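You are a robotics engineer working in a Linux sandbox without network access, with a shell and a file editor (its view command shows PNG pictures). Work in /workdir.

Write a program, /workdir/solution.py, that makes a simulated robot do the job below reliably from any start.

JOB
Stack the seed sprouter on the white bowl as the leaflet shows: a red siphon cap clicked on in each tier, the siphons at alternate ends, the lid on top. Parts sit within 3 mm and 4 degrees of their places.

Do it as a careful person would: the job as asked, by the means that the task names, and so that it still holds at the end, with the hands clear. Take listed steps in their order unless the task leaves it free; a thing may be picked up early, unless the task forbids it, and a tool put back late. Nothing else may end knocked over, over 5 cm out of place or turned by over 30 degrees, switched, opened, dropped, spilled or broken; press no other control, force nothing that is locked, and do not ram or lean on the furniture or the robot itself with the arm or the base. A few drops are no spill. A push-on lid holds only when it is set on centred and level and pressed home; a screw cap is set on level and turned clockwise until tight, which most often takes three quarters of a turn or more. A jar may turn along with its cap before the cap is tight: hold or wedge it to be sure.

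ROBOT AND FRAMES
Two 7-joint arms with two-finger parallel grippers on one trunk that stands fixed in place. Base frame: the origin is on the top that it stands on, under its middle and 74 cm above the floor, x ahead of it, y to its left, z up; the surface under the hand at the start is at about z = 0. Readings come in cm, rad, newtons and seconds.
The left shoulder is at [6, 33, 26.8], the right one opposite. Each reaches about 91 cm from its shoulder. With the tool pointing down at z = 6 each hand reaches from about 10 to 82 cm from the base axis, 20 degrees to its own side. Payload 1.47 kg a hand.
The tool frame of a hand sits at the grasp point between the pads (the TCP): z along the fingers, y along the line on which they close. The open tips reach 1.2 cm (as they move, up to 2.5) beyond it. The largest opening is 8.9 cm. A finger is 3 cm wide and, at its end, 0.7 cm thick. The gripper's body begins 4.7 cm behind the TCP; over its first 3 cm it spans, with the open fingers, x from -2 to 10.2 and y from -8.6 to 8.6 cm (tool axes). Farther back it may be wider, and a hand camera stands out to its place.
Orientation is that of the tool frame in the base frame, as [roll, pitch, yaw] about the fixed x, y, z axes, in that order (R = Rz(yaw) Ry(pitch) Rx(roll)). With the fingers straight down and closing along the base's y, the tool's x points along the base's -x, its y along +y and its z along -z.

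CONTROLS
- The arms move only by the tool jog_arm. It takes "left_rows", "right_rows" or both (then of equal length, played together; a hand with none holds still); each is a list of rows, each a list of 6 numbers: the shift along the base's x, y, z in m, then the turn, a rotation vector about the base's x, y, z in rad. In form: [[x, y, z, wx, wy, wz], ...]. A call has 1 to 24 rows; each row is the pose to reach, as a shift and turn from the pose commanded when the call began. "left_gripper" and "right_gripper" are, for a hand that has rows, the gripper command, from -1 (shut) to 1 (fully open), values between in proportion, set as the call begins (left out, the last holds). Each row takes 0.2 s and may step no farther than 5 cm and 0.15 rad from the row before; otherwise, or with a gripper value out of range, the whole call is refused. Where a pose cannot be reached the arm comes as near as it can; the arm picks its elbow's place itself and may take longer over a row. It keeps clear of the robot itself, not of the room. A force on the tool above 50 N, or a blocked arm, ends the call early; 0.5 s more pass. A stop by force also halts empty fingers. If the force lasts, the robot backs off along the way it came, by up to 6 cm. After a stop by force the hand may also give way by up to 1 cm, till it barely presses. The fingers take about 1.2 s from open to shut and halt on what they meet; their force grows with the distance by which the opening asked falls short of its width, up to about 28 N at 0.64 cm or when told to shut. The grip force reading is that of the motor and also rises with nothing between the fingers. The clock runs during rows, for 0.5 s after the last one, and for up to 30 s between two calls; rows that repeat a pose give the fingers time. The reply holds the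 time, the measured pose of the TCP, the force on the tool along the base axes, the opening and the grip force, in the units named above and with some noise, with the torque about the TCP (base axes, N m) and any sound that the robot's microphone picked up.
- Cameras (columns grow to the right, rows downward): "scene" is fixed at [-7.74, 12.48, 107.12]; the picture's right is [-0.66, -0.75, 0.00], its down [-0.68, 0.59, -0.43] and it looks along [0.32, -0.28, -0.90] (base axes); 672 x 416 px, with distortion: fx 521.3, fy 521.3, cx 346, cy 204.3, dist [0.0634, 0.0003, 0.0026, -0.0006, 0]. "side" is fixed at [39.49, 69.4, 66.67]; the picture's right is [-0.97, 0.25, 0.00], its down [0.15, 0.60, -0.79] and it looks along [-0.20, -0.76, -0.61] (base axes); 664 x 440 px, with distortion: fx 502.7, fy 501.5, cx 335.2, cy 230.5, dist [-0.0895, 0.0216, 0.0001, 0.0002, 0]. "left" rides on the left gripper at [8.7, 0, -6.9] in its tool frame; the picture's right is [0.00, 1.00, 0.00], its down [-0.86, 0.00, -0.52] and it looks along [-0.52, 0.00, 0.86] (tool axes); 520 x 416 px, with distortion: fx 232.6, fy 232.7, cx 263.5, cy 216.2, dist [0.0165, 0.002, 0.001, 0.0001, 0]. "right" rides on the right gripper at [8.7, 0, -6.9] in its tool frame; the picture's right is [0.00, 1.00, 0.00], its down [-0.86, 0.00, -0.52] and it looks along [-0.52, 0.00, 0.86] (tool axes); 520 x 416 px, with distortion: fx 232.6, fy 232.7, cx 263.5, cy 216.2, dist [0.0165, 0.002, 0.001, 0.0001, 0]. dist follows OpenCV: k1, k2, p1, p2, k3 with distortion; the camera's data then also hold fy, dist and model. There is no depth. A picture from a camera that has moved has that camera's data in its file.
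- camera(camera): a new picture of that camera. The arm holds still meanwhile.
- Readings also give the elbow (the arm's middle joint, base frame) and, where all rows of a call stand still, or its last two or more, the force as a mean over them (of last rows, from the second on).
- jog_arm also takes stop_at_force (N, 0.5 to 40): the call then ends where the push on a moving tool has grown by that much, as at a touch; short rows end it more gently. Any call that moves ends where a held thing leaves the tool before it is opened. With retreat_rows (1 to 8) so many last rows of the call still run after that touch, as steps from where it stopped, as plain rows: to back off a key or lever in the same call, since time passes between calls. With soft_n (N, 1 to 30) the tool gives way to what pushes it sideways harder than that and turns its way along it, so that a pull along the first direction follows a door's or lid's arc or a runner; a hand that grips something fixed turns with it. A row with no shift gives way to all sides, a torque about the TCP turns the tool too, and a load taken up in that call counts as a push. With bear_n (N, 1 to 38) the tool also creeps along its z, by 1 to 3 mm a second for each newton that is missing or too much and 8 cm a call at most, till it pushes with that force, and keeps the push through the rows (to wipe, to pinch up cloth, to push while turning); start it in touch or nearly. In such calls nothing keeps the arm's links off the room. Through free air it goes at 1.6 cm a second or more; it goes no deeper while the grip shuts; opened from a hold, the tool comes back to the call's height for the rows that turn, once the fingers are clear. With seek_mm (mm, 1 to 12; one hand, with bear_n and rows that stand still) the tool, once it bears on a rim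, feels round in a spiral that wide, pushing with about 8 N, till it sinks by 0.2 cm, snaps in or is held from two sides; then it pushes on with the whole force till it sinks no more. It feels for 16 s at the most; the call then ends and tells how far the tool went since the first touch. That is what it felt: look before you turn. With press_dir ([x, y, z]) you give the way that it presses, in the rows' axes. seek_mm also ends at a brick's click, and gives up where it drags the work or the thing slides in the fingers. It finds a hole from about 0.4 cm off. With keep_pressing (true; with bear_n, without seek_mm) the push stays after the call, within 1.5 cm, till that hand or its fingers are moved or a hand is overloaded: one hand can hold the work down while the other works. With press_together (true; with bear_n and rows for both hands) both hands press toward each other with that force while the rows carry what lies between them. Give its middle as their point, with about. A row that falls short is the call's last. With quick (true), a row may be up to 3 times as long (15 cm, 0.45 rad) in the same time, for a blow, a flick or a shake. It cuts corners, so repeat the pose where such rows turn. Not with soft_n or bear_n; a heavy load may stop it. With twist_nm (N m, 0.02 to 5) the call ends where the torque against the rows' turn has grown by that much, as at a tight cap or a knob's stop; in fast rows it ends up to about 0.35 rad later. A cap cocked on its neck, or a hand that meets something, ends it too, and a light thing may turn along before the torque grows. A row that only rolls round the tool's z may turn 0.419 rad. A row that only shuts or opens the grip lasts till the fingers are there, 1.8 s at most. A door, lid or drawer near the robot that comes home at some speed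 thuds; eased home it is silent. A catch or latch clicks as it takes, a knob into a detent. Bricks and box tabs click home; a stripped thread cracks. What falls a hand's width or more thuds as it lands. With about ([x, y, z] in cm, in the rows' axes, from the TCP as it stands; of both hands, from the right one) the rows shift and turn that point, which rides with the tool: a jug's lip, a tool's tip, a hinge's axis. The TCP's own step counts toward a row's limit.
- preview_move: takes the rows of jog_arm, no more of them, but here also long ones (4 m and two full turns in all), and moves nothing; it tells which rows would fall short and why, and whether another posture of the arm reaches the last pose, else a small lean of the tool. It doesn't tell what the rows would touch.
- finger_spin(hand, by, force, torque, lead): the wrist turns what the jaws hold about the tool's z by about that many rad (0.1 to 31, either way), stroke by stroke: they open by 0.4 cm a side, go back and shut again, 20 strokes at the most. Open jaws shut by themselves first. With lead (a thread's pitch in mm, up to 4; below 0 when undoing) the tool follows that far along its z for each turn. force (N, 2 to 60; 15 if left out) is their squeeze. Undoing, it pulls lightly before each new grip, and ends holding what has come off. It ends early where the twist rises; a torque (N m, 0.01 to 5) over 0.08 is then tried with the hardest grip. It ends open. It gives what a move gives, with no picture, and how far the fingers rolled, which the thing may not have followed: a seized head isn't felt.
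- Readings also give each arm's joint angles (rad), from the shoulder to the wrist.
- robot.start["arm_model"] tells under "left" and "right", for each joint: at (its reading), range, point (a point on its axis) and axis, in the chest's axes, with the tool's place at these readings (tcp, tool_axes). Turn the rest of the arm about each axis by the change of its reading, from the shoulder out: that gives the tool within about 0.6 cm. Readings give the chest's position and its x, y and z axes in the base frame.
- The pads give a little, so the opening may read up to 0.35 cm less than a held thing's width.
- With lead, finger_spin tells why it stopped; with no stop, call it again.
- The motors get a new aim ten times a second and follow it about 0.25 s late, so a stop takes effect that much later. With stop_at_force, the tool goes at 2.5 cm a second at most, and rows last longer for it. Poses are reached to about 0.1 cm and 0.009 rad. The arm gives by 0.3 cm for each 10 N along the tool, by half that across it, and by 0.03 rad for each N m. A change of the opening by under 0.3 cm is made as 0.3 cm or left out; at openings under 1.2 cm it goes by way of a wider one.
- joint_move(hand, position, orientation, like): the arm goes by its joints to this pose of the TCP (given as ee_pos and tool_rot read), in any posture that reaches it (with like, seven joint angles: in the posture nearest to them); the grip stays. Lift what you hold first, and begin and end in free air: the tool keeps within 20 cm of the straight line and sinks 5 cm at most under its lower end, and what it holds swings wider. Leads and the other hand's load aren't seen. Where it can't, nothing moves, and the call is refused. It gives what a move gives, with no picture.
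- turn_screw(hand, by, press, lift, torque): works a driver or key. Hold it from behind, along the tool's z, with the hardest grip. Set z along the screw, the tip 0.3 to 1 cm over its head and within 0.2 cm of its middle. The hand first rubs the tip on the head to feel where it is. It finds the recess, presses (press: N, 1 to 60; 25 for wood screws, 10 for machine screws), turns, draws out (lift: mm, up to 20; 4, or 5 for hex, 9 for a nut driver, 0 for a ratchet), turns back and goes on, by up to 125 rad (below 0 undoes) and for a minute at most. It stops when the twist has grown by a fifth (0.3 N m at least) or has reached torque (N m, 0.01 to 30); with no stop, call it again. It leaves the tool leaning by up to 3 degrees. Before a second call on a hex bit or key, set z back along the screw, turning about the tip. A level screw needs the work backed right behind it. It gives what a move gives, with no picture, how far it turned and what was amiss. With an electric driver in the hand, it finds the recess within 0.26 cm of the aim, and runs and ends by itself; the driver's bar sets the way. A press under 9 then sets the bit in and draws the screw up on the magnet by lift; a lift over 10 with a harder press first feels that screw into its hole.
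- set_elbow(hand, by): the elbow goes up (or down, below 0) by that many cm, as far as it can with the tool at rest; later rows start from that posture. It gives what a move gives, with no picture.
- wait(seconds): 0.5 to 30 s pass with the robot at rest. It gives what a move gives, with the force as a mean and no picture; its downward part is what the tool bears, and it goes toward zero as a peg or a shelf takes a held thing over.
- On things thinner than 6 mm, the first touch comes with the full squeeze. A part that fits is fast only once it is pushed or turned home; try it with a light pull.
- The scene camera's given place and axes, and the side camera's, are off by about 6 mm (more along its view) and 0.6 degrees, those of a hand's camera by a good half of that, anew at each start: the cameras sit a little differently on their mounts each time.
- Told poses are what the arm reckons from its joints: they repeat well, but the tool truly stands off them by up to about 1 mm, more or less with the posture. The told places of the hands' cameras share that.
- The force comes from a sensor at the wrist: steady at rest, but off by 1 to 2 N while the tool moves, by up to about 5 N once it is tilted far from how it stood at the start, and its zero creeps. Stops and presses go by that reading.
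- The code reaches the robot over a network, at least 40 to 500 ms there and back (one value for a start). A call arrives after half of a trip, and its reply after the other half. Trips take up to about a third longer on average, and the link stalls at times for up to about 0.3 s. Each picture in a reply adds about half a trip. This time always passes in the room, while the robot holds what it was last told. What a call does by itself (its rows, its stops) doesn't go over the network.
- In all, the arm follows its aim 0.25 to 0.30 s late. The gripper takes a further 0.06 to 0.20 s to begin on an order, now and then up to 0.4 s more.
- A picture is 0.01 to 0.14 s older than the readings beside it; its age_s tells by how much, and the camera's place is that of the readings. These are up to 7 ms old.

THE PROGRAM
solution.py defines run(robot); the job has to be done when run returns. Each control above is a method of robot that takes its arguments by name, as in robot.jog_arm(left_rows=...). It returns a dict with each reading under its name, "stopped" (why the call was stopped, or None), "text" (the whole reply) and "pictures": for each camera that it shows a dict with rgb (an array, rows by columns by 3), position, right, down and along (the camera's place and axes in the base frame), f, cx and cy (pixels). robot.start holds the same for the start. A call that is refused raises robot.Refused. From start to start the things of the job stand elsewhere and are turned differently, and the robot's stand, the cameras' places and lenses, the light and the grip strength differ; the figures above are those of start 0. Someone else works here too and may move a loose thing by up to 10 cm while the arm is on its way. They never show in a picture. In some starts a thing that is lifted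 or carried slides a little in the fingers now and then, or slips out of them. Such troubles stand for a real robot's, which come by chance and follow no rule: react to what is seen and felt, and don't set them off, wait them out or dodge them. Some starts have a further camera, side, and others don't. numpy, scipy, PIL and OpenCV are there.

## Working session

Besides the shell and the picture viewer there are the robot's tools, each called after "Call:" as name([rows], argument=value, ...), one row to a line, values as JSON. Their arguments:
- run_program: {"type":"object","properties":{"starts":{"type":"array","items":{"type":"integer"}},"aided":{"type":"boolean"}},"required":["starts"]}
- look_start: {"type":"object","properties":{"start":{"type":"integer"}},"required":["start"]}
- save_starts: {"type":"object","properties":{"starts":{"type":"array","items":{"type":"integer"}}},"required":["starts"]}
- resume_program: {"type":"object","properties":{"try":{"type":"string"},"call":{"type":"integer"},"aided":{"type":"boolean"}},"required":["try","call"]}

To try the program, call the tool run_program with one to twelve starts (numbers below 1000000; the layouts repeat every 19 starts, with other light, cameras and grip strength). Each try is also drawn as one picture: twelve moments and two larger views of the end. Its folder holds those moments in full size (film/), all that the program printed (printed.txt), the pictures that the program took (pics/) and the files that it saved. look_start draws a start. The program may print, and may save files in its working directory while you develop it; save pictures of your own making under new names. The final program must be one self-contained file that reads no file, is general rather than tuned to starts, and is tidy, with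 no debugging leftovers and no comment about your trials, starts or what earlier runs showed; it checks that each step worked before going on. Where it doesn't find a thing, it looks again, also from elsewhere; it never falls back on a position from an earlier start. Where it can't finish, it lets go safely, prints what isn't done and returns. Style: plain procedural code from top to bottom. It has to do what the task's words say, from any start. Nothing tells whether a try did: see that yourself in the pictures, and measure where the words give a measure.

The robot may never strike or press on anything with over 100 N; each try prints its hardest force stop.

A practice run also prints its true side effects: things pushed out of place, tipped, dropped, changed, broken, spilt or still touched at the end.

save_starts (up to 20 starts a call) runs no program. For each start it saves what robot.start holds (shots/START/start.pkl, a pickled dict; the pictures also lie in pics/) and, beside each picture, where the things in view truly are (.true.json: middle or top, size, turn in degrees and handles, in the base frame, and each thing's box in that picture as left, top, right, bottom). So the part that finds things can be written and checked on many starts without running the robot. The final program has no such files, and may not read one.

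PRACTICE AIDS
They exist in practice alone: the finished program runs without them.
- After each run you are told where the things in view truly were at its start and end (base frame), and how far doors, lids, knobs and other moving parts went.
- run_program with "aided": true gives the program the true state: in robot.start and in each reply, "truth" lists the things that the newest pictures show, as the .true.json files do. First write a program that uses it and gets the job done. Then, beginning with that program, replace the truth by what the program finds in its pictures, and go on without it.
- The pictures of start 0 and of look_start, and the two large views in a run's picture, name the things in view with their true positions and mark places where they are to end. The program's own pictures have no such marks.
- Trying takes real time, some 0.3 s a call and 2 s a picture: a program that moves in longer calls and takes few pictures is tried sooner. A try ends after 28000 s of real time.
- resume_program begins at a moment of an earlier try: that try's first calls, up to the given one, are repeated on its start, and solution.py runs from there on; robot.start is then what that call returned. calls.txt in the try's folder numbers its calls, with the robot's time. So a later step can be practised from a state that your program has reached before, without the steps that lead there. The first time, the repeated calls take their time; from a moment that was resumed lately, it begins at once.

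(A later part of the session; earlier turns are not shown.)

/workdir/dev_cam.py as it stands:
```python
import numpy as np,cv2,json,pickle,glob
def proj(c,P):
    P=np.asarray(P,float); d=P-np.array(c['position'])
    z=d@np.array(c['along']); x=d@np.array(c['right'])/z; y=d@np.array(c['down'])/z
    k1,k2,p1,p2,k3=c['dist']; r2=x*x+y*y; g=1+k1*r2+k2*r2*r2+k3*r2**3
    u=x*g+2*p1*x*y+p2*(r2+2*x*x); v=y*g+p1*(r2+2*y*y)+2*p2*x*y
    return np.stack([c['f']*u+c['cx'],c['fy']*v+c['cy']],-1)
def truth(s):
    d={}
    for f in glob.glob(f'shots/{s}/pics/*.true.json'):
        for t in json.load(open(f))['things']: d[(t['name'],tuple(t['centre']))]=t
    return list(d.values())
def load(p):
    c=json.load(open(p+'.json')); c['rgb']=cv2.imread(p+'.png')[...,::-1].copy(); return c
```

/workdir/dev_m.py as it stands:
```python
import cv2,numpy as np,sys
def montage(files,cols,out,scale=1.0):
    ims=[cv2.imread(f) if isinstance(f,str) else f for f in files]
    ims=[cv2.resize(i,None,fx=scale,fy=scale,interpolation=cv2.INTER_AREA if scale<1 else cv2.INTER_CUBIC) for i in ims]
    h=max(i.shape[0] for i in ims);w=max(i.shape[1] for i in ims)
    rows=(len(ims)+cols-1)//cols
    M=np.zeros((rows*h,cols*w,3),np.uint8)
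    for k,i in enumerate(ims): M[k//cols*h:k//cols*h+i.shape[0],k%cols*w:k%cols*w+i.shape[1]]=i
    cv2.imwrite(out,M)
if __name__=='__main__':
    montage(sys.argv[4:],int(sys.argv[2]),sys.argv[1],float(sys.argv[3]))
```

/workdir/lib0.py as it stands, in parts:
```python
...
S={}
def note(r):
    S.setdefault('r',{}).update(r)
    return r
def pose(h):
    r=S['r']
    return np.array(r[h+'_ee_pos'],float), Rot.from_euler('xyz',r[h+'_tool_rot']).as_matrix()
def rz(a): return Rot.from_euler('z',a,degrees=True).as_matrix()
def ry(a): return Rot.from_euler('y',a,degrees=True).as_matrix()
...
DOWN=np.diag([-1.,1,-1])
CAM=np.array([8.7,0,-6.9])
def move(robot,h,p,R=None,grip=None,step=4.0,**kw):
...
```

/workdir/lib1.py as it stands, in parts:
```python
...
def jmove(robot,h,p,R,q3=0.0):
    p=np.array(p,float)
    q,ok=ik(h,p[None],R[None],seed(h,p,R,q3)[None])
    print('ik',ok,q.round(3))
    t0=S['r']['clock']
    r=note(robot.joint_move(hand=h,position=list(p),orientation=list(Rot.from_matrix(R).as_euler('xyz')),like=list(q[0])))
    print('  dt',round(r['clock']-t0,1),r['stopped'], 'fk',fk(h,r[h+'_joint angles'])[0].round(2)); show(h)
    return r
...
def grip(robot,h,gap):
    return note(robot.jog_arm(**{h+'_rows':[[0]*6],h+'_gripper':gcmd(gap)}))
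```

Call:
run_program(starts=[2])

```text
start 2: the program ran to its end; ended at 52 s after 20 calls; force stops 0; side effects: pressed on wallx- with the arm or base; picture: runs/006_start2/film.png
truly, at the start (base frame, cm): drip bowl middle [40.4, -4.9, 2.4], turned 72.0 degrees; sprouting tier middle [36.6, 13.7, 2.9], turned 0.0 degrees; sprouting tier middle [32.2, 28.8, 2.9], turned 46.0 degrees; sprouting tier middle [39.9, -22.8, 2.9], turned 0.0 degrees; sprouter lid middle [43.1, -39.7, 2.4], turned 108.0 degrees; siphon cap middle [29.3, -24.1, 1.8], turned 12.0 degrees; siphon cap middle [28.1, -32.3, 1.8], turned -153.0 degrees; siphon cap middle [22.8, -35.8, 1.1], turned -156.0 degrees; siphon board middle [36.9, -29.4, 0.5], turned -90.0 degrees; sprouter leaflet middle [62.0, -8.0, 13.3], turned -88.0 degrees; tray board middle [36.6, 20.3, 0.5], turned -90.0 degrees
truly, at the end (base frame, cm): drip bowl middle [40.4, -4.9, 2.4], turned 72.0 degrees; sprouting tier middle [36.6, 13.7, 2.9], turned 0.0 degrees; sprouting tier middle [32.2, 28.8, 2.9], turned 46.0 degrees; sprouting tier middle [39.9, -22.8, 2.9], turned 0.0 degrees; sprouter lid middle [43.1, -39.7, 2.4], turned 108.0 degrees; siphon cap middle [29.3, -24.1, 1.8], turned 12.0 degrees; siphon cap middle [28.1, -32.3, 1.8], turned -153.0 degrees; siphon cap middle [22.8, -35.8, 1.1], turned -156.0 degrees; siphon board middle [36.9, -29.4, 0.5], turned -90.0 degrees; sprouter leaflet middle [62.0, -8.0, 13.3], turned -88.0 degrees; tray board middle [36.6, 20.3, 0.5], turned -90.0 degrees
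 [-0.1, 0.2, 0.0] gap 2.52 0.2 q [0.513, -0.456, 0.035, 2.414, 0.019, 1.182, 2.107]
ik [False] [[ 0.    -0.655  0.     2.407 -0.     1.39  -3.142]]
  dt 6.4 None fk [[35.03 33.01 30.02]]
 t 22.1 [35.02, 32.99, 30.01] [-3.14, -0.002, 3.138] F [-0.3, -0.3, 0.2] gap 8.88 0.1 q [0.185, -0.66, -0.138, 2.403, -0.084, 1.396, -3.054]
0 t 23.6 [35.0, -15.05, 24.95] [3.141, 0.002, -1.567] F [-0.1, 0.3, 0.0] gap 0.0 22.0 q [0.513, -0.456, 0.035, 2.414, 0.019, 1.182, 2.105]
1 t 24.7 [35.0, -15.05, 24.95] [3.141, 0.002, -1.567] F [-0.2, 0.2, -0.1] gap 1.0 0.0 q [0.513, -0.456, 0.035, 2.414, 0.019, 1.182, 2.105]
2 t 26.0 [35.0, -15.05, 24.95] [3.141, 0.002, -1.567] F [-0.2, 0.2, 0.0] gap 2.0 0.1 q [0.513, -0.456, 0.035, 2.414, 0.019, 1.182, 2.105]
3 t 27.1 [35.0, -15.05, 24.94] [3.141, 0.002, -1.567] F [-0.2, 0.3, -0.1] gap 3.0 0.1 q [0.513, -0.456, 0.035, 2.414, 0.019, 1.182, 2.105]
4 t 28.4 [35.0, -15.05, 24.94] [3.141, 0.002, -1.567] F [-0.1, 0.3, -0.1] gap 4.0 0.1 q [0.513, -0.456, 0.035, 2.414, 0.019, 1.182, 2.105]
6 t 29.7 [35.0, -15.05, 24.94] [3.141, 0.002, -1.567] F [-0.2, 0.3, 0.0] gap 6.0 0.0 q [0.513, -0.456, 0.035, 2.414, 0.019, 1.182, 2.105]
ik [False] [[ 0.103 -0.605  0.     2.663 -0.     1.083 -3.039]]
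  dt 6.7 None fk [[ 34.98 -30.03  19.96]]
 t 36.4 [35.0, -30.04, 19.99] [-3.142, 0.0, -3.141] F [0.1, 0.1, 0.1] gap 6.0 0.1 q [0.12, -0.604, -0.017, 2.663, -0.01, 1.084, -3.03]
 t 37.7 [34.98, -29.94, 10.03] [-3.142, -0.002, -3.141] F [-0.3, 0.0, 0.2] gap 6.0 0.1 q [0.25, -0.4, -0.159, 2.833, -0.094, 0.709, -2.965]
 t 39.0 [25.04, -30.04, 9.96] [3.142, 0.005, 3.14] F [0.0, 0.0, 0.1] gap 6.0 0.1 q [0.295, -0.965, -0.206, 3.136, -0.206, 0.965, -2.845]
 t 41.3 [39.97, -4.95, 20.0] [-3.138, -0.002, 3.14] F [0.0, 0.6, 0.2] gap 6.0 0.0 q [0.644, -0.061, 0.045, 2.194, 0.002, 1.014, -2.452]
 t 45.4 [40.01, -5.01, 20.01] [3.135, 0.002, -2.095] F [-0.2, 0.2, 0.1] gap 6.0 0.0 q [2.381, -0.97, -1.328, 2.119, -0.932, 1.442, -2.798]
stopped stopped in row 7 (right hand): the arm was blocked (forearm on something outside); the commanded pose is now the measured one
 t 49.7 [37.14, -20.89, 20.76] [3.135, 0.017, -2.776] F [-0.1, 0.3, 0.1] gap 6.0 0.1 q [1.649, -1.018, -1.012, 2.473, -0.822, 1.421, -2.416]
stopped stopped in row 2 (right hand): the arm was blocked (forearm on something outside); the commanded pose is now the measured one
 t 51.8 [36.91, -21.1, 20.69] [3.133, 0.023, -2.789] F [0.1, 0.3, 0.2] gap 6.0 0.1 q [1.56, -0.941, -0.974, 2.498, -0.759, 1.347, -2.463]
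```

```bash
cd /workdir; head -42 runs/006_start2/printed.txt | grep -v "^left_\|^right_"; python3 - <<'E'
from dev_cam import *
from dev_m import montage
f=sorted(glob.glob('runs/006_start2/pics/*left.png'))[1:]
ims=[]
for p in f:
    c=load(p[:-4])
    x,z=np.meshgrid(np.linspace(50,20,750),np.linspace(52,20,800))
    P=np.stack([x,0*x-15,z],-1); uv=proj(c,P).astype(np.float32)
    im=cv2.remap(c['rgb'][...,::-1].copy(),uv[...,0],uv[...,1],cv2.INTER_CUBIC)
    im=np.clip(255*(im/255.)**0.6,0,255).astype(np.uint8)
    for k in range(-26,15,2):
        if -27<k<5: cv2.putText(im,str(k),(0,int((27+k)*25)+4),0,0.4,(0,255,255),1); im[int((27+k)*25),::5]=255
        if abs(k)<15: cv2.putText(im,str(k),(int((15+k)*25)-8,10),0,0.4,(0,255,255),1);  im[::5,int((15+k)*25)]=255
    ims.append(im)
montage(ims,2,'v/a.png')
E
```

```text
ik [ True] [[ 0.555 -0.453  0.     2.411 -0.     1.184 -2.586]]
  dt 1.6 None fk [[ 35.   -14.99  25.05]]
 t 1.6 [34.96, -15.0, 24.98] [-3.138, 0.0, -3.14] F [-0.2, 0.1, 0.1] gap 8.88 0.1 q [0.569, -0.454, -0.009, 2.41, -0.009, 1.185, -2.578]
clock: 1.6
chest position: [-0.01, -0.01, 26.82]
chest axes: [[1.0, 0.0001, 0.0], [-0.0001, 1.0, 0.0], [0.0, 0.0, 1.0]]
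 t 3.5 [34.99, -15.0, 24.94] [-3.14, 0.002, -3.142] F [-0.1, 0.1, 0.2] gap 2.52 0.0 q [0.572, -0.454, -0.012, 2.412, -0.009, 1.182, -2.578]
ik [ True] [[ 0.499 -0.544  0.     2.363  0.901  1.032  1.699]]
  dt 5.8 None fk [[35.    1.77 38.54]]
 t 9.3 [34.98, 1.8, 38.55] [3.138, 0.871, 1.566] F [0.5, -0.1, 0.3] gap 8.88 0.0 q [0.461, -0.543, 0.028, 2.36, 0.915, 1.047, 1.686]
ik [ True] [[ 0.555 -0.453  0.     2.411  0.     1.184  2.126]]
  dt 6.4 None fk [[ 34.98 -15.04  24.96]]
 t 15.7 [35.0, -15.05, 24.96] [-3.142, 0.002, -1.569] F [-0.1, 0.2, 0.0] gap 2.52 0.2 q [0.513, -0.456, 0.035, 2.414, 0.019, 1.182, 2.107]
ik [False] [[ 0.    -0.655  0.     2.407 -0.     1.39  -3.142]]
  dt 6.4 None fk [[35.03 33.01 30.02]]
 t 22.1 [35.02, 32.99, 30.01] [-3.14, -0.002, 3.138] F [-0.3, -0.3, 0.2] gap 8.88 0.1 q [0.185, -0.66, -0.138, 2.403, -0.084, 1.396, -3.054]
0 t 23.6 [35.0, -15.05, 24.95] [3.141, 0.002, -1.567] F [-0.1, 0.3, 0.0] gap 0.0 22.0 q [0.513, -0.456, 0.035, 2.414, 0.019, 1.182, 2.105]
1 t 24.7 [35.0, -15.05, 24.95] [3.141, 0.002, -1.567] F [-0.2, 0.2, -0.1] gap 1.0 0.0 q [0.513, -0.456, 0.035, 2.414, 0.019, 1.182, 2.105]
2 t 26.0 [35.0, -15.05, 24.95] [3.141, 0.002, -1.567] F [-0.2, 0.2, 0.0] gap 2.0 0.1 q [0.513, -0.456, 0.035, 2.414, 0.019, 1.182, 2.105]
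3 t 27.1 [35.0, -15.05, 24.94] [3.141, 0.002, -1.567] F [-0.2, 0.3, -0.1] gap 3.0 0.1 q [0.513, -0.456, 0.035, 2.414, 0.019, 1.182, 2.105]
4 t 28.4 [35.0, -15.05, 24.94] [3.141, 0.002, -1.567] F [-0.1, 0.3, -0.1] gap 4.0 0.1 q [0.513, -0.456, 0.035, 2.414, 0.019, 1.182, 2.105]
6 t 29.7 [35.0, -15.05, 24.94] [3.141, 0.002, -1.567] F [-0.2, 0.3, 0.0] gap 6.0 0.0 q [0.513, -0.456, 0.035, 2.414, 0.019, 1.182, 2.105]
ik [False] [[ 0.103 -0.605  0.     2.663 -0.     1.083 -3.039]]
  dt 6.7 None fk [[ 34.98 -30.03  19.96]]
 t 36.4 [35.0, -30.04, 19.99] [-3.142, 0.0, -3.141] F [0.1, 0.1, 0.1] gap 6.0 0.1 q [0.12, -0.604, -0.017, 2.663, -0.01, 1.084, -3.03]
 t 37.7 [34.98, -29.94, 10.03] [-3.142, -0.002, -3.141] F [-0.3, 0.0, 0.2] gap 6.0 0.1 q [0.25, -0.4, -0.159, 2.833, -0.094, 0.709, -2.965]
```

View /workdir/v/a.png

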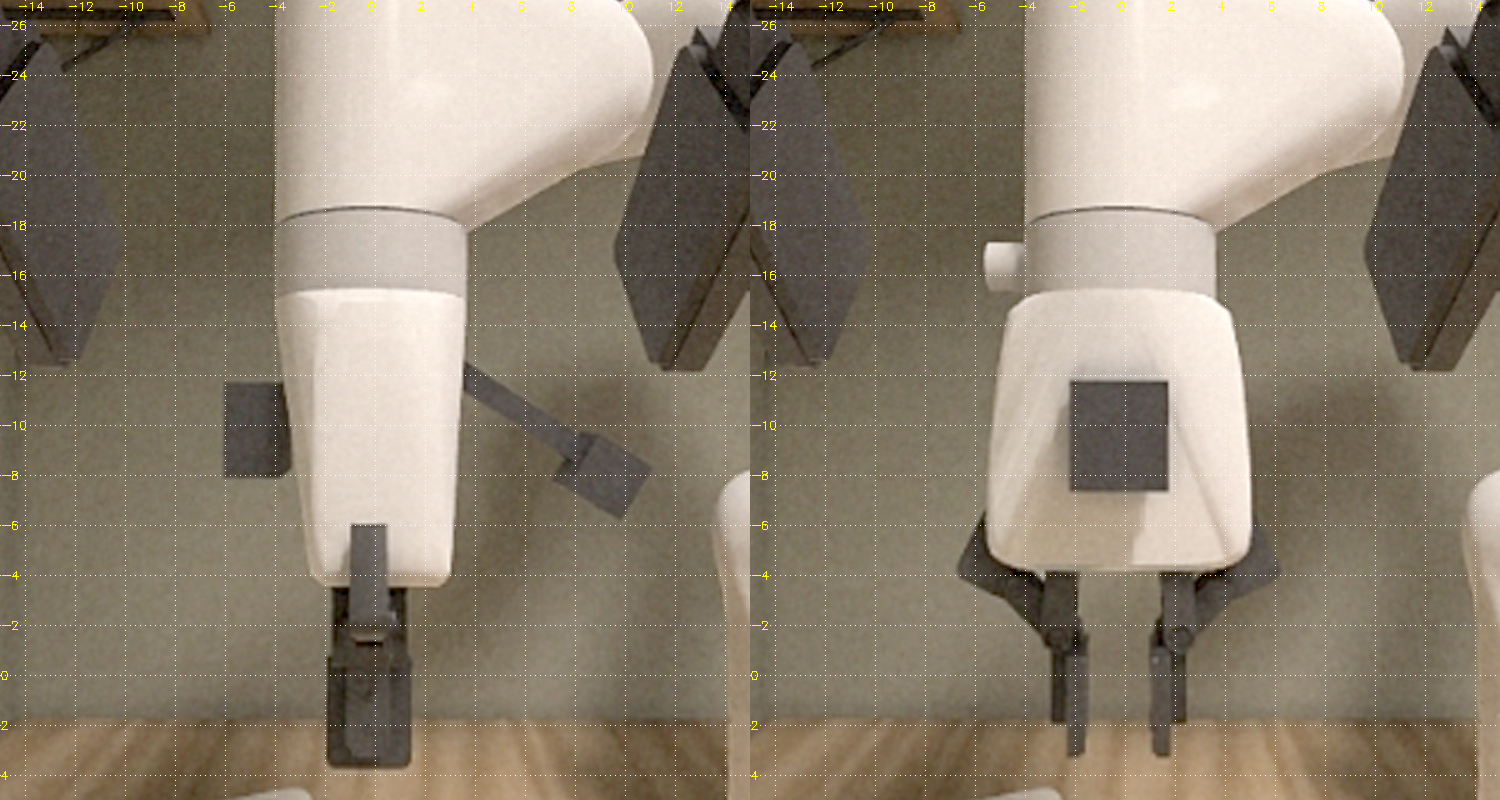

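```bash
cd /workdir; cat > lib2.py <<'E'
def T(name,near):
    return min([t for t in S['truth'] if t['name']==name],key=lambda t:np.hypot(t['centre'][0]-near[0],t['centre'][1]-near[1]))
def pic(robot,h):
    r=robot.camera(camera=h)
    if 'truth' in r: S['seen']=r['truth']
    return r
def seen(name):
    for t in S['seen']:
        if t['name'] in name: print('   seen',t['name'],t['centre'],t['yaw'],t['tilt'],t['foot_top_z'])
def extra(r):
    print('   ',[l for l in r['text'].split('\n') if not l.startswith(('left_','right_','chest','clock','left joints','right joints'))])
def lookat(robot,h,target,yaw,tilt,d):
    R=rz(yaw)@ry(tilt)@DOWN
    along=R@np.array([-0.516,0,0.856])
    cam=np.array(target)-along*d
    jmove(robot,h,cam-R@CAM,R)
    pic(robot,h)
def brief(h,tag=''):
    r=S['r']; print(tag,'t',r['clock'],r[h+'_ee_pos'],r[h+'_tool_rot'],'F',r[h+'_contact_force'],'T',r[h+'_ft_torque'],'gap',r[h+'_finger_gap'],r[h+'_grasp_force'])
E
sed -i "s/    print('ik',ok,q.round(3))/    if not ok[0]: print('ik',ok,q.round(3))/; s/    print('  dt',round.*/    if r['stopped']: print(r['stopped'])/" lib1.py
cat > ex4.py <<'E'
def run(robot):
    note(robot.start); S['truth']=robot.start['truth']
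    h='right'
    jmove(robot,'left',[35,40,30],rz(-60)@DOWN)
    t=T('sprouting tier',[39.9,-22.8]); b=T('drip bowl',[0,0])
    c=np.array(t['centre']); bc=np.array(b['centre'])
    jmove(robot,h,[35,-22,25],rz(-90)@DOWN)
    lookat(robot,h,c,-90,31,18)
    lookat(robot,h,c+[4.8,0,-1],-90,0,16)
    lookat(robot,h,bc,-90,31,20)
    # pinch the wall on +y side, camera toward +x
    R=rz(180)@DOWN
    g=c+[0,4.9,0]
    jmove(robot,h,[g[0],g[1],14],R); grip(robot,h,2.5)
    move(robot,h,[g[0],g[1],4.9+2.5-2.0],stop_at_force=5); brief(h,'down')
    r=grip(robot,h,0); brief(h,'pinch'); pic(robot,h); seen('sprouting tier')
    move(robot,h,[g[0],g[1],16]); brief(h,'lift'); note(robot.wait(seconds=1)); brief(h,'wait'); pic(robot,h); seen('sprouting tier')
    yaw=b['yaw']; R=rz(180+yaw)@DOWN; g=bc+rz(yaw)@[0,4.9,0]
    jmove(robot,h,[g[0],g[1],16],R); pic(robot,h); seen('sprouting tier')
    # view underside with the left camera
    lookat(robot,'left',[bc[0],bc[1],11],-80,-42,26)
    jmove(robot,'left',[35,40,30],rz(-60)@DOWN)
    move(robot,h,[g[0],g[1],10.5]); brief(h,'hover'); pic(robot,h)
    r=move(robot,h,[g[0],g[1],7.5],step=0.2,stop_at_force=4); brief(h,'touch'); extra(r)
    note(robot.wait(seconds=1)); brief(h,'wait'); pic(robot,h); seen('sprouting tier drip bowl')
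    grip(robot,h,2.5); brief(h,'open')
    move(robot,h,[g[0],g[1],16]); pic(robot,h); seen('sprouting tier drip bowl')
    lookat(robot,h,bc+[0,0,4],-90,31,20)
    lookat(robot,'left',[bc[0],bc[1],5],-70,-35,24)
E
cat lib0.py lib1.py lib2.py ex4.py > solution.py
```

```text
(no output)
```

Call:
run_program(starts=[2], aided=true)

```text
start 2: the program ran to its end; ended at 50 s after 33 calls; force stops 0; side effects: none; picture: runs/007_start2/film.png
truly, at the start (base frame, cm): drip bowl middle [40.4, -4.9, 2.4], turned 72.0 degrees; sprouting tier middle [36.6, 13.7, 2.9], turned 0.0 degrees; sprouting tier middle [32.2, 28.8, 2.9], turned 46.0 degrees; sprouting tier middle [39.9, -22.8, 2.9], turned 0.0 degrees; sprouter lid middle [43.1, -39.7, 2.4], turned 108.0 degrees; siphon cap middle [29.3, -24.1, 1.8], turned 12.0 degrees; siphon cap middle [28.1, -32.3, 1.8], turned -153.0 degrees; siphon cap middle [22.8, -35.8, 1.1], turned -156.0 degrees; siphon board middle [36.9, -29.4, 0.5], turned -90.0 degrees; sprouter leaflet middle [62.0, -8.0, 13.3], turned -88.0 degrees; tray board middle [36.6, 20.3, 0.5], turned -90.0 degrees
truly, at the end (base frame, cm): drip bowl middle [40.4, -4.9, 2.4], turned 72.0 degrees; sprouting tier middle [36.6, 13.7, 2.9], turned 0.0 degrees; sprouting tier middle [32.2, 28.8, 2.9], turned 46.0 degrees; sprouting tier middle [40.3, -4.9, 6.2], turned 72.0 degrees; sprouter lid middle [43.1, -39.7, 2.4], turned 108.0 degrees; siphon cap middle [29.4, -24.2, 1.7], turned -77.0 degrees; siphon cap middle [28.2, -32.5, 1.7], turned -64.0 degrees; siphon cap middle [22.8, -35.8, 1.1], turned -156.0 degrees; tray board middle [36.6, 20.3, 0.5], turned -90.0 degrees; sprouter leaflet middle [62.0,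 -8.0, 13.3], turned -88.0 degrees; siphon board middle [36.9, -29.4, 0.5], turned -90.0 degrees
down t 24.1 [39.89, -17.88, 5.37] [3.142, 0.0, 0.0] F [-0.2, 0.3, 0.1] T [-0.05, -0.04, 0.0] gap 2.52 0.0
pinch t 25.5 [39.89, -17.88, 5.37] [3.142, 0.0, 0.0] F [0.0, 0.2, 0.2] T [-0.02, -0.06, 0.01] gap 0.28 24.6
   seen sprouting tier [36.6, 13.7, 2.9] 0.0 0 [0.9, 4.9]
   seen sprouting tier [32.2, 28.8, 2.9] 46.0 0 [0.9, 4.9]
   seen sprouting tier [39.9, -22.7, 2.9] 0.0 0 [0.9, 4.9]
lift t 27.1 [39.88, -17.97, 16.05] [3.142, 0.0, 0.0] F [0.0, 0.3, -0.8] T [-0.01, 0.0, 0.0] gap 0.28 24.7
wait t 28.7 [39.91, -17.96, 16.04] [3.142, 0.0, 0.0] F [0.0, 0.1, -0.6] T [0.02, 0.0, -0.01] gap 0.28 24.9
   seen sprouting tier [36.6, 13.7, 2.9] 0.0 0 [0.9, 4.9]
   seen sprouting tier [32.2, 28.8, 2.9] 46.0 0 [0.9, 4.9]
   seen sprouting tier [39.9, -22.8, 13.6] 0.0 0 [11.5, 15.6]
   seen sprouting tier [36.6, 13.7, 2.9] 0.0 0 [0.9, 4.9]
   seen sprouting tier [32.2, 28.8, 2.9] 46.0 0 [0.9, 4.9]
   seen sprouting tier [40.3, -4.9, 13.5] 72.0 0 [11.5, 15.5]
hover t 36.9 [35.75, -3.35, 10.57] [3.14, 0.002, 1.253] F [-0.1, 0.2, -0.6] T [-0.02, 0.01, 0.0] gap 0.28 25.6
stopped stopped in row 13 (right hand): the force on the tool changed by as much as was asked; the commanded pose now lies on the row's line, as far along as the tool got
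touch t 40.5 [35.77, -3.29, 8.68] [3.14, -0.002, 1.253] F [-0.6, -0.5, 3.2] T [-0.31, 0.08, -0.01] gap 0.28 25.0
    ["stopped in row 13 (right hand): the force on the tool changed by as much as was asked; the commanded pose now lies on the row's line, as far along as the tool got"]
wait t 42.1 [35.72, -3.42, 8.69] [3.14, -0.002, 1.255] F [0.0, 0.1, 1.0] T [-0.14, 0.07, -0.02] gap 0.28 25.0
   seen drip bowl [40.4, -4.9, 2.4] 72.0 0 [0.0, 4.8]
   seen sprouting tier [36.6, 13.7, 2.9] 0.0 0 [0.9, 4.9]
   seen sprouting tier [32.2, 28.8, 2.9] 46.0 0 [0.9, 4.9]
   seen sprouting tier [40.3, -4.9, 6.2] 72.0 0 [4.2, 8.2]
open t 43.7 [35.72, -3.43, 8.68] [3.14, -0.002, 1.255] F [0.1, 0.3, 0.1] T [-0.04, 0.01, 0.0] gap 2.48 0.0
   seen drip bowl [40.4, -4.9, 2.4] 72.0 0 [0.0, 4.8]
   seen sprouting tier [36.6, 13.7, 2.9] 0.0 0 [0.9, 4.9]
   seen sprouting tier [32.2, 28.8, 2.9] 46.0 0 [0.9, 4.9]
   seen sprouting tier [40.3, -4.9, 6.2] 72.0 0 [4.2, 8.2]
```

```bash
cd /workdir; python3 - <<'E'
import cv2,glob,numpy as np
from dev_m import montage
f=sorted(glob.glob('runs/007_start2/pics/*.png'))
f=[x for x in f if '000_' not in x]; print(f)
ims=[np.clip(cv2.rotate(cv2.imread(x),cv2.ROTATE_180)*1.3,0,255).astype(np.uint8) for x in f]
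montage(ims,4,'v/a.png',0.95)
E
```

```text
['runs/007_start2/pics/005_right.png', 'runs/007_start2/pics/008_right.png', 'runs/007_start2/pics/010_right.png', 'runs/007_start2/pics/017_right.png', 'runs/007_start2/pics/020_right.png', 'runs/007_start2/pics/023_right.png', 'runs/007_start2/pics/025_left.png', 'runs/007_start2/pics/029_right.png', 'runs/007_start2/pics/033_right.png', 'runs/007_start2/pics/036_right.png', 'runs/007_start2/pics/039_right.png', 'runs/007_start2/pics/041_left.png']
```

View /workdir/v/a.png

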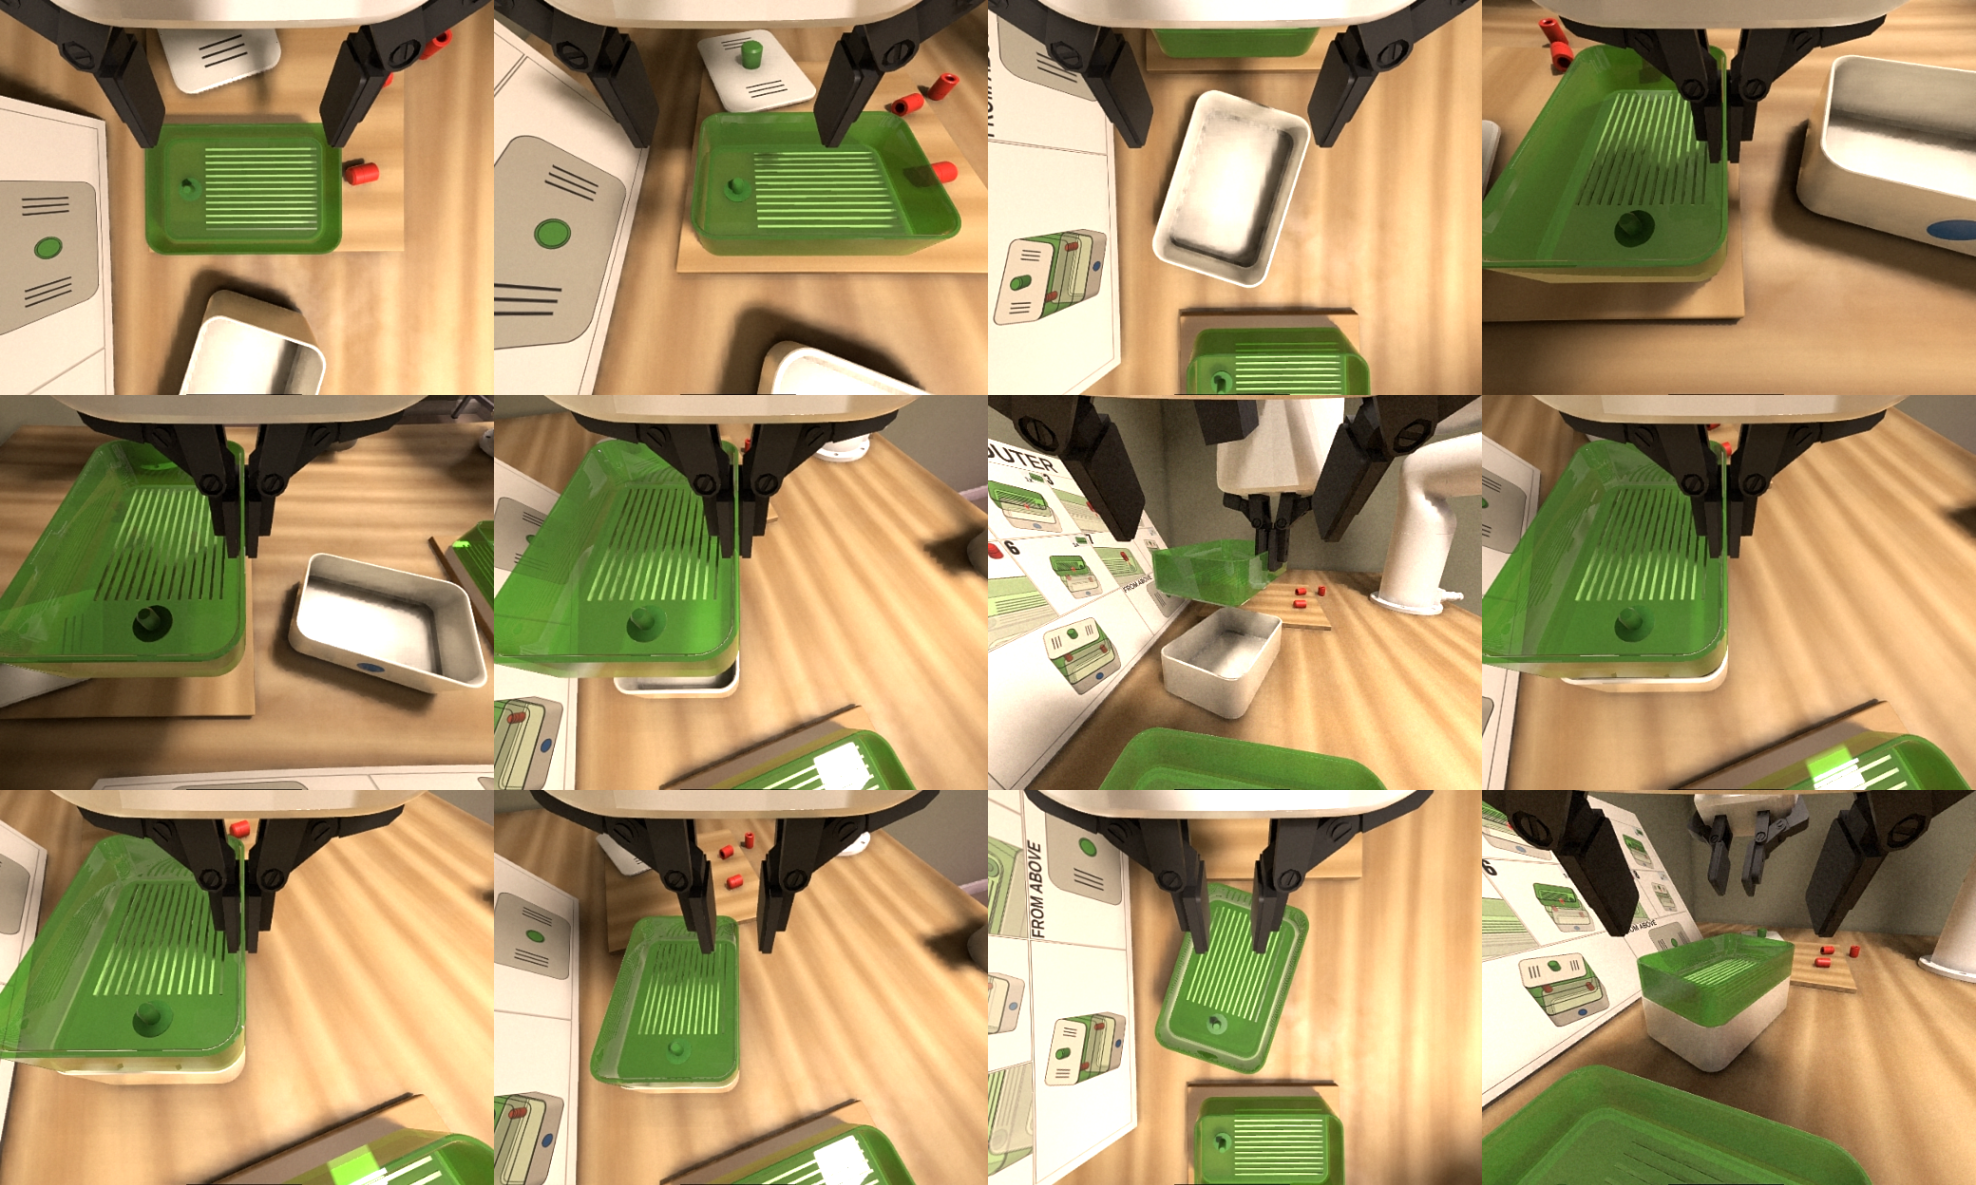

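```bash
cd /workdir; cat > dev_fit0.py <<'E'
from dev_cam import *
from dev_m import montage
from scipy.optimize import least_squares
from scipy.spatial.transform import Rotation as Rot
from scipy.ndimage import map_coordinates, gaussian_filter1d
def outline(a,b,r,step=0.35):
    P=[];N=[]
    for k in range(4):
        n=np.array([np.cos(k*np.pi/2),np.sin(k*np.pi/2)]); t=np.array([-n[1],n[0]])
        u,v=(a,b) if k%2==0 else (b,a)
        m=int(round(2*(v-r)/step)) if step<1 else (20 if k%2==0 else 34)
        for s in np.linspace(-(v-r),v-r,m): P.append(n*u+t*s);N.append(n)
        for an in np.linspace(0,np.pi/2,7)[1:-1]:
            d=n*np.cos(an)+t*np.sin(an); P.append(n*(u-r)+t*(v-r)+r*d);N.append(d)
    return np.array(P),np.array(N)
def fitrim(c,x0,z,free_r=True):
    x=np.r_[x0,7.5,5,1.5]
    img=c['rgb'].astype(float)
    def pts(x):
        P,N=outline(x[3],x[4],x[5],2); ca,sa=np.cos(x[2]),np.sin(x[2]); R=np.array([[ca,-sa],[sa,ca]])
        W=np.c_[P@R.T+x[:2],np.full(len(P),z)]
        return proj(c,W),proj(c,W+np.c_[N@R.T*0.01,0*P[:,0]])
    for reach in (8,4,2.5,2):
        uv,u2=pts(x); n=u2-uv; n/=np.linalg.norm(n,axis=1)[:,None]
        s=np.arange(-reach,reach+.01,0.1); Q=uv[:,None]+s[None,:,None]*n[:,None]
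        C=np.stack([map_coordinates(img[...,k],[Q[...,1],Q[...,0]],order=3) for k in range(3)],-1)
        G=np.linalg.norm(gaussian_filter1d(C,6,axis=1,order=1,mode='nearest'),axis=2)
        e=uv+s[G.argmax(1)][:,None]*n
        r=least_squares(lambda x:((pts(x)[0]-e)*n).sum(1),x,loss='cauchy',f_scale=0.4); x=r.x
    return x,np.median(abs(r.fun))
if __name__=='__main__':
    ims=[]
    for p,x0,z,zs in (('005_right',[39.9,-22.8,0],4.9,1.5),('010_right',[40.4,-4.9,1.257],4.8,4.8),('039_right',[40.4,-4.9,1.257],8.2,4.8),('008_right',[39.9,-22.8,0],4.9,1.5)):
        c=load('runs/007_start2/pics/'+p); x,m=fitrim(c,x0,z); print(p,x.round(3),m,c['position'])
        u,v=np.meshgrid(np.linspace(-8,8,960),np.linspace(5.5,-5.5,660)); ca,sa=np.cos(x[2]),np.sin(x[2])
        P=np.stack([x[0]+ca*u-sa*v,x[1]+sa*u+ca*v,0*u+zs],-1); uv=proj(c,P).astype(np.float32)
        im=cv2.remap(c['rgb'][...,::-1].copy(),uv[...,0],uv[...,1],cv2.INTER_CUBIC); im=np.clip(im*1.5,0,255).astype(np.uint8)
        for k in range(-7,8):
            im[::6,int((k+8)*60)]=255; cv2.putText(im,str(k),(int((8+k)*60)-8,12),0,0.45,(0,255,255),1)
            if abs(k)<6: im[int((5.5-k)*60),::6]=255
        ims.append(im)
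    montage(ims,2,'v/a.png')
E
python3 dev_fit0.py
```

```text
005_right [ 3.9918e+01 -2.3143e+01  1.0000e-03  7.0250e+00  5.0010e+00  1.5290e+00] 0.11288529204059938 [39.91, -22.85, 20.72]
010_right [40.411 -4.91   1.262  7.059  4.711  1.523] 0.0919978596805128 [40.46, -4.84, 22.26]
039_right [40.318 -4.929  1.258  7.076  4.719  1.538] 0.10450314545994234 [40.36, -4.86, 26.23]
008_right [ 3.9884e+01 -2.2953e+01  3.0000e-03  7.6890e+00  4.9150e+00  1.7450e+00] 0.4903511815647111 [44.74, -14.52, 15.51]
```

View /workdir/v/a.png

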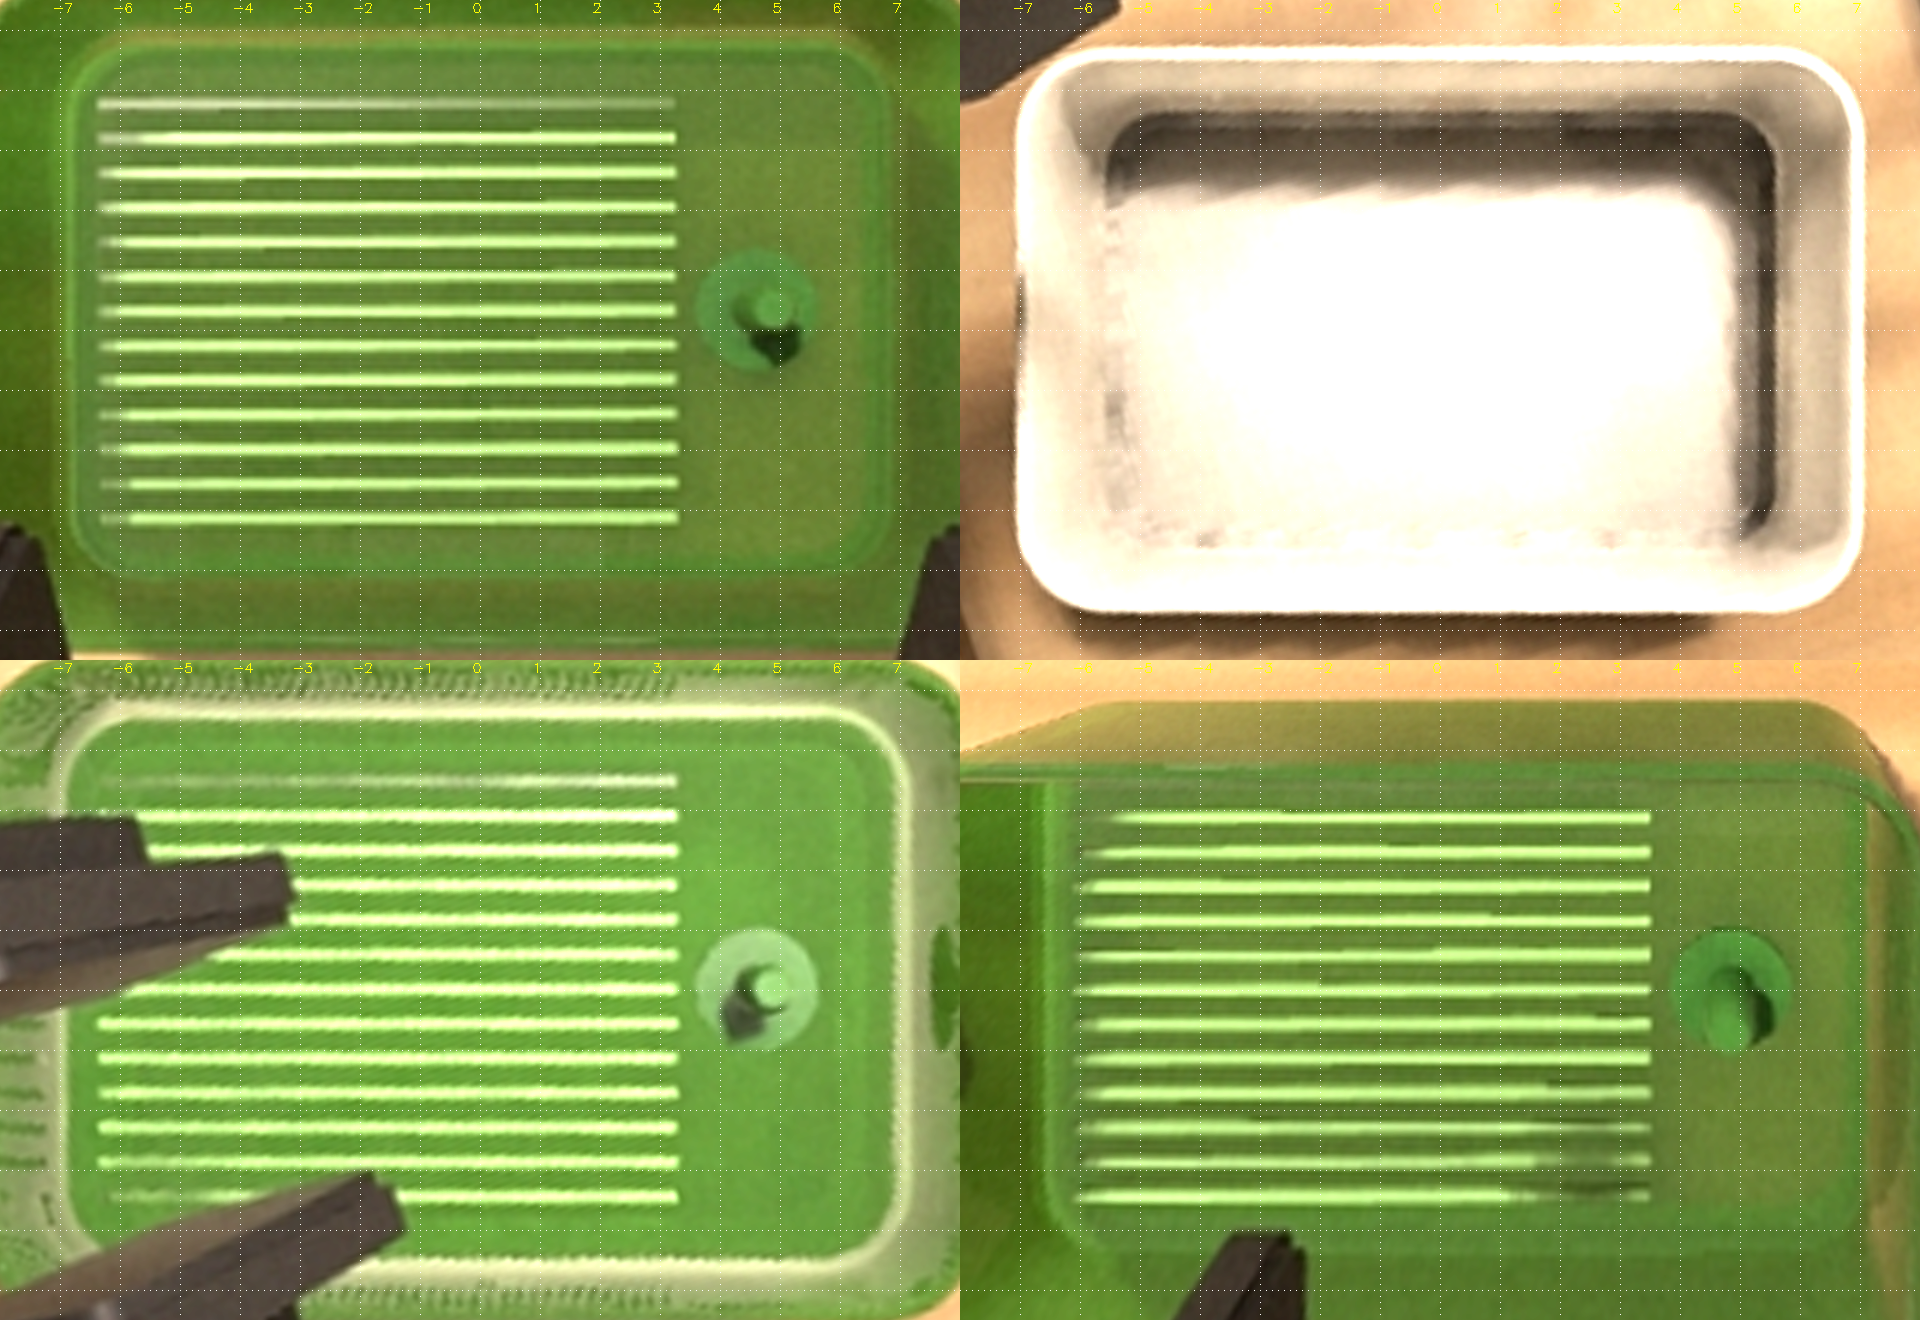

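```bash
cd /workdir; cat > ex5.py <<'E'
def run(robot):
    note(robot.start); S['truth']=robot.start['truth']
    h='right'
    jmove(robot,'left',[35,40,30],rz(-60)@DOWN)
    t=T('sprouting tier',[34.9,-12.8]); cap=T('siphon cap',[22.7,-19.4])
    c=np.array(t['centre']); k=np.array(cap['centre'])
    R=rz(180)@DOWN
    jmove(robot,h,[30,-20,25],R); grip(robot,h,3.2)
    jmove(robot,h,[k[0],k[1],10],R); pic(robot,h)
    move(robot,h,[k[0],k[1],3.1+2.5-1.3],stop_at_force=5); brief(h,'down'); pic(robot,h)
    grip(robot,h,0); brief(h,'pinch'); pic(robot,h); seen('siphon cap')
    move(robot,h,[k[0],k[1],10]); pic(robot,h); seen('siphon cap')
    s=c+[4.9,0,0]
    move(robot,h,[s[0],s[1],10]); pic(robot,h)
    move(robot,h,[s[0],s[1],7.0]); pic(robot,h); seen('siphon cap')
    for z in np.arange(6.8,3.9,-0.15):
        p=pose(h)[0]
        r=note(robot.jog_arm(right_rows=[[0,0,-0.0015,0,0,0]]*3)); brief(h,round(z,2)); 
        if 'sound' in r['text'] or r['stopped'] or 'click' in r['text']: extra(r)
        if r['right_contact_force'][2]>30: break
    pic(robot,h); seen('siphon cap sprouting tier')
    r=note(robot.jog_arm(right_rows=[[0,0,0.012,0,0,0]]*3)); brief(h,'pull'); extra(r)
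    pic(robot,h); seen('siphon cap sprouting tier')
    r=note(robot.jog_arm(right_rows=[[0,0,-0.005,0,0,0]],stop_at_force=3)); brief(h,'back'); extra(r)
    grip(robot,h,3.2); move(robot,h,[s[0],s[1],12]); pic(robot,h); seen('siphon cap sprouting tier')
E
cat lib0.py lib1.py lib2.py ex5.py > solution.py
```

```text
(no output)
```

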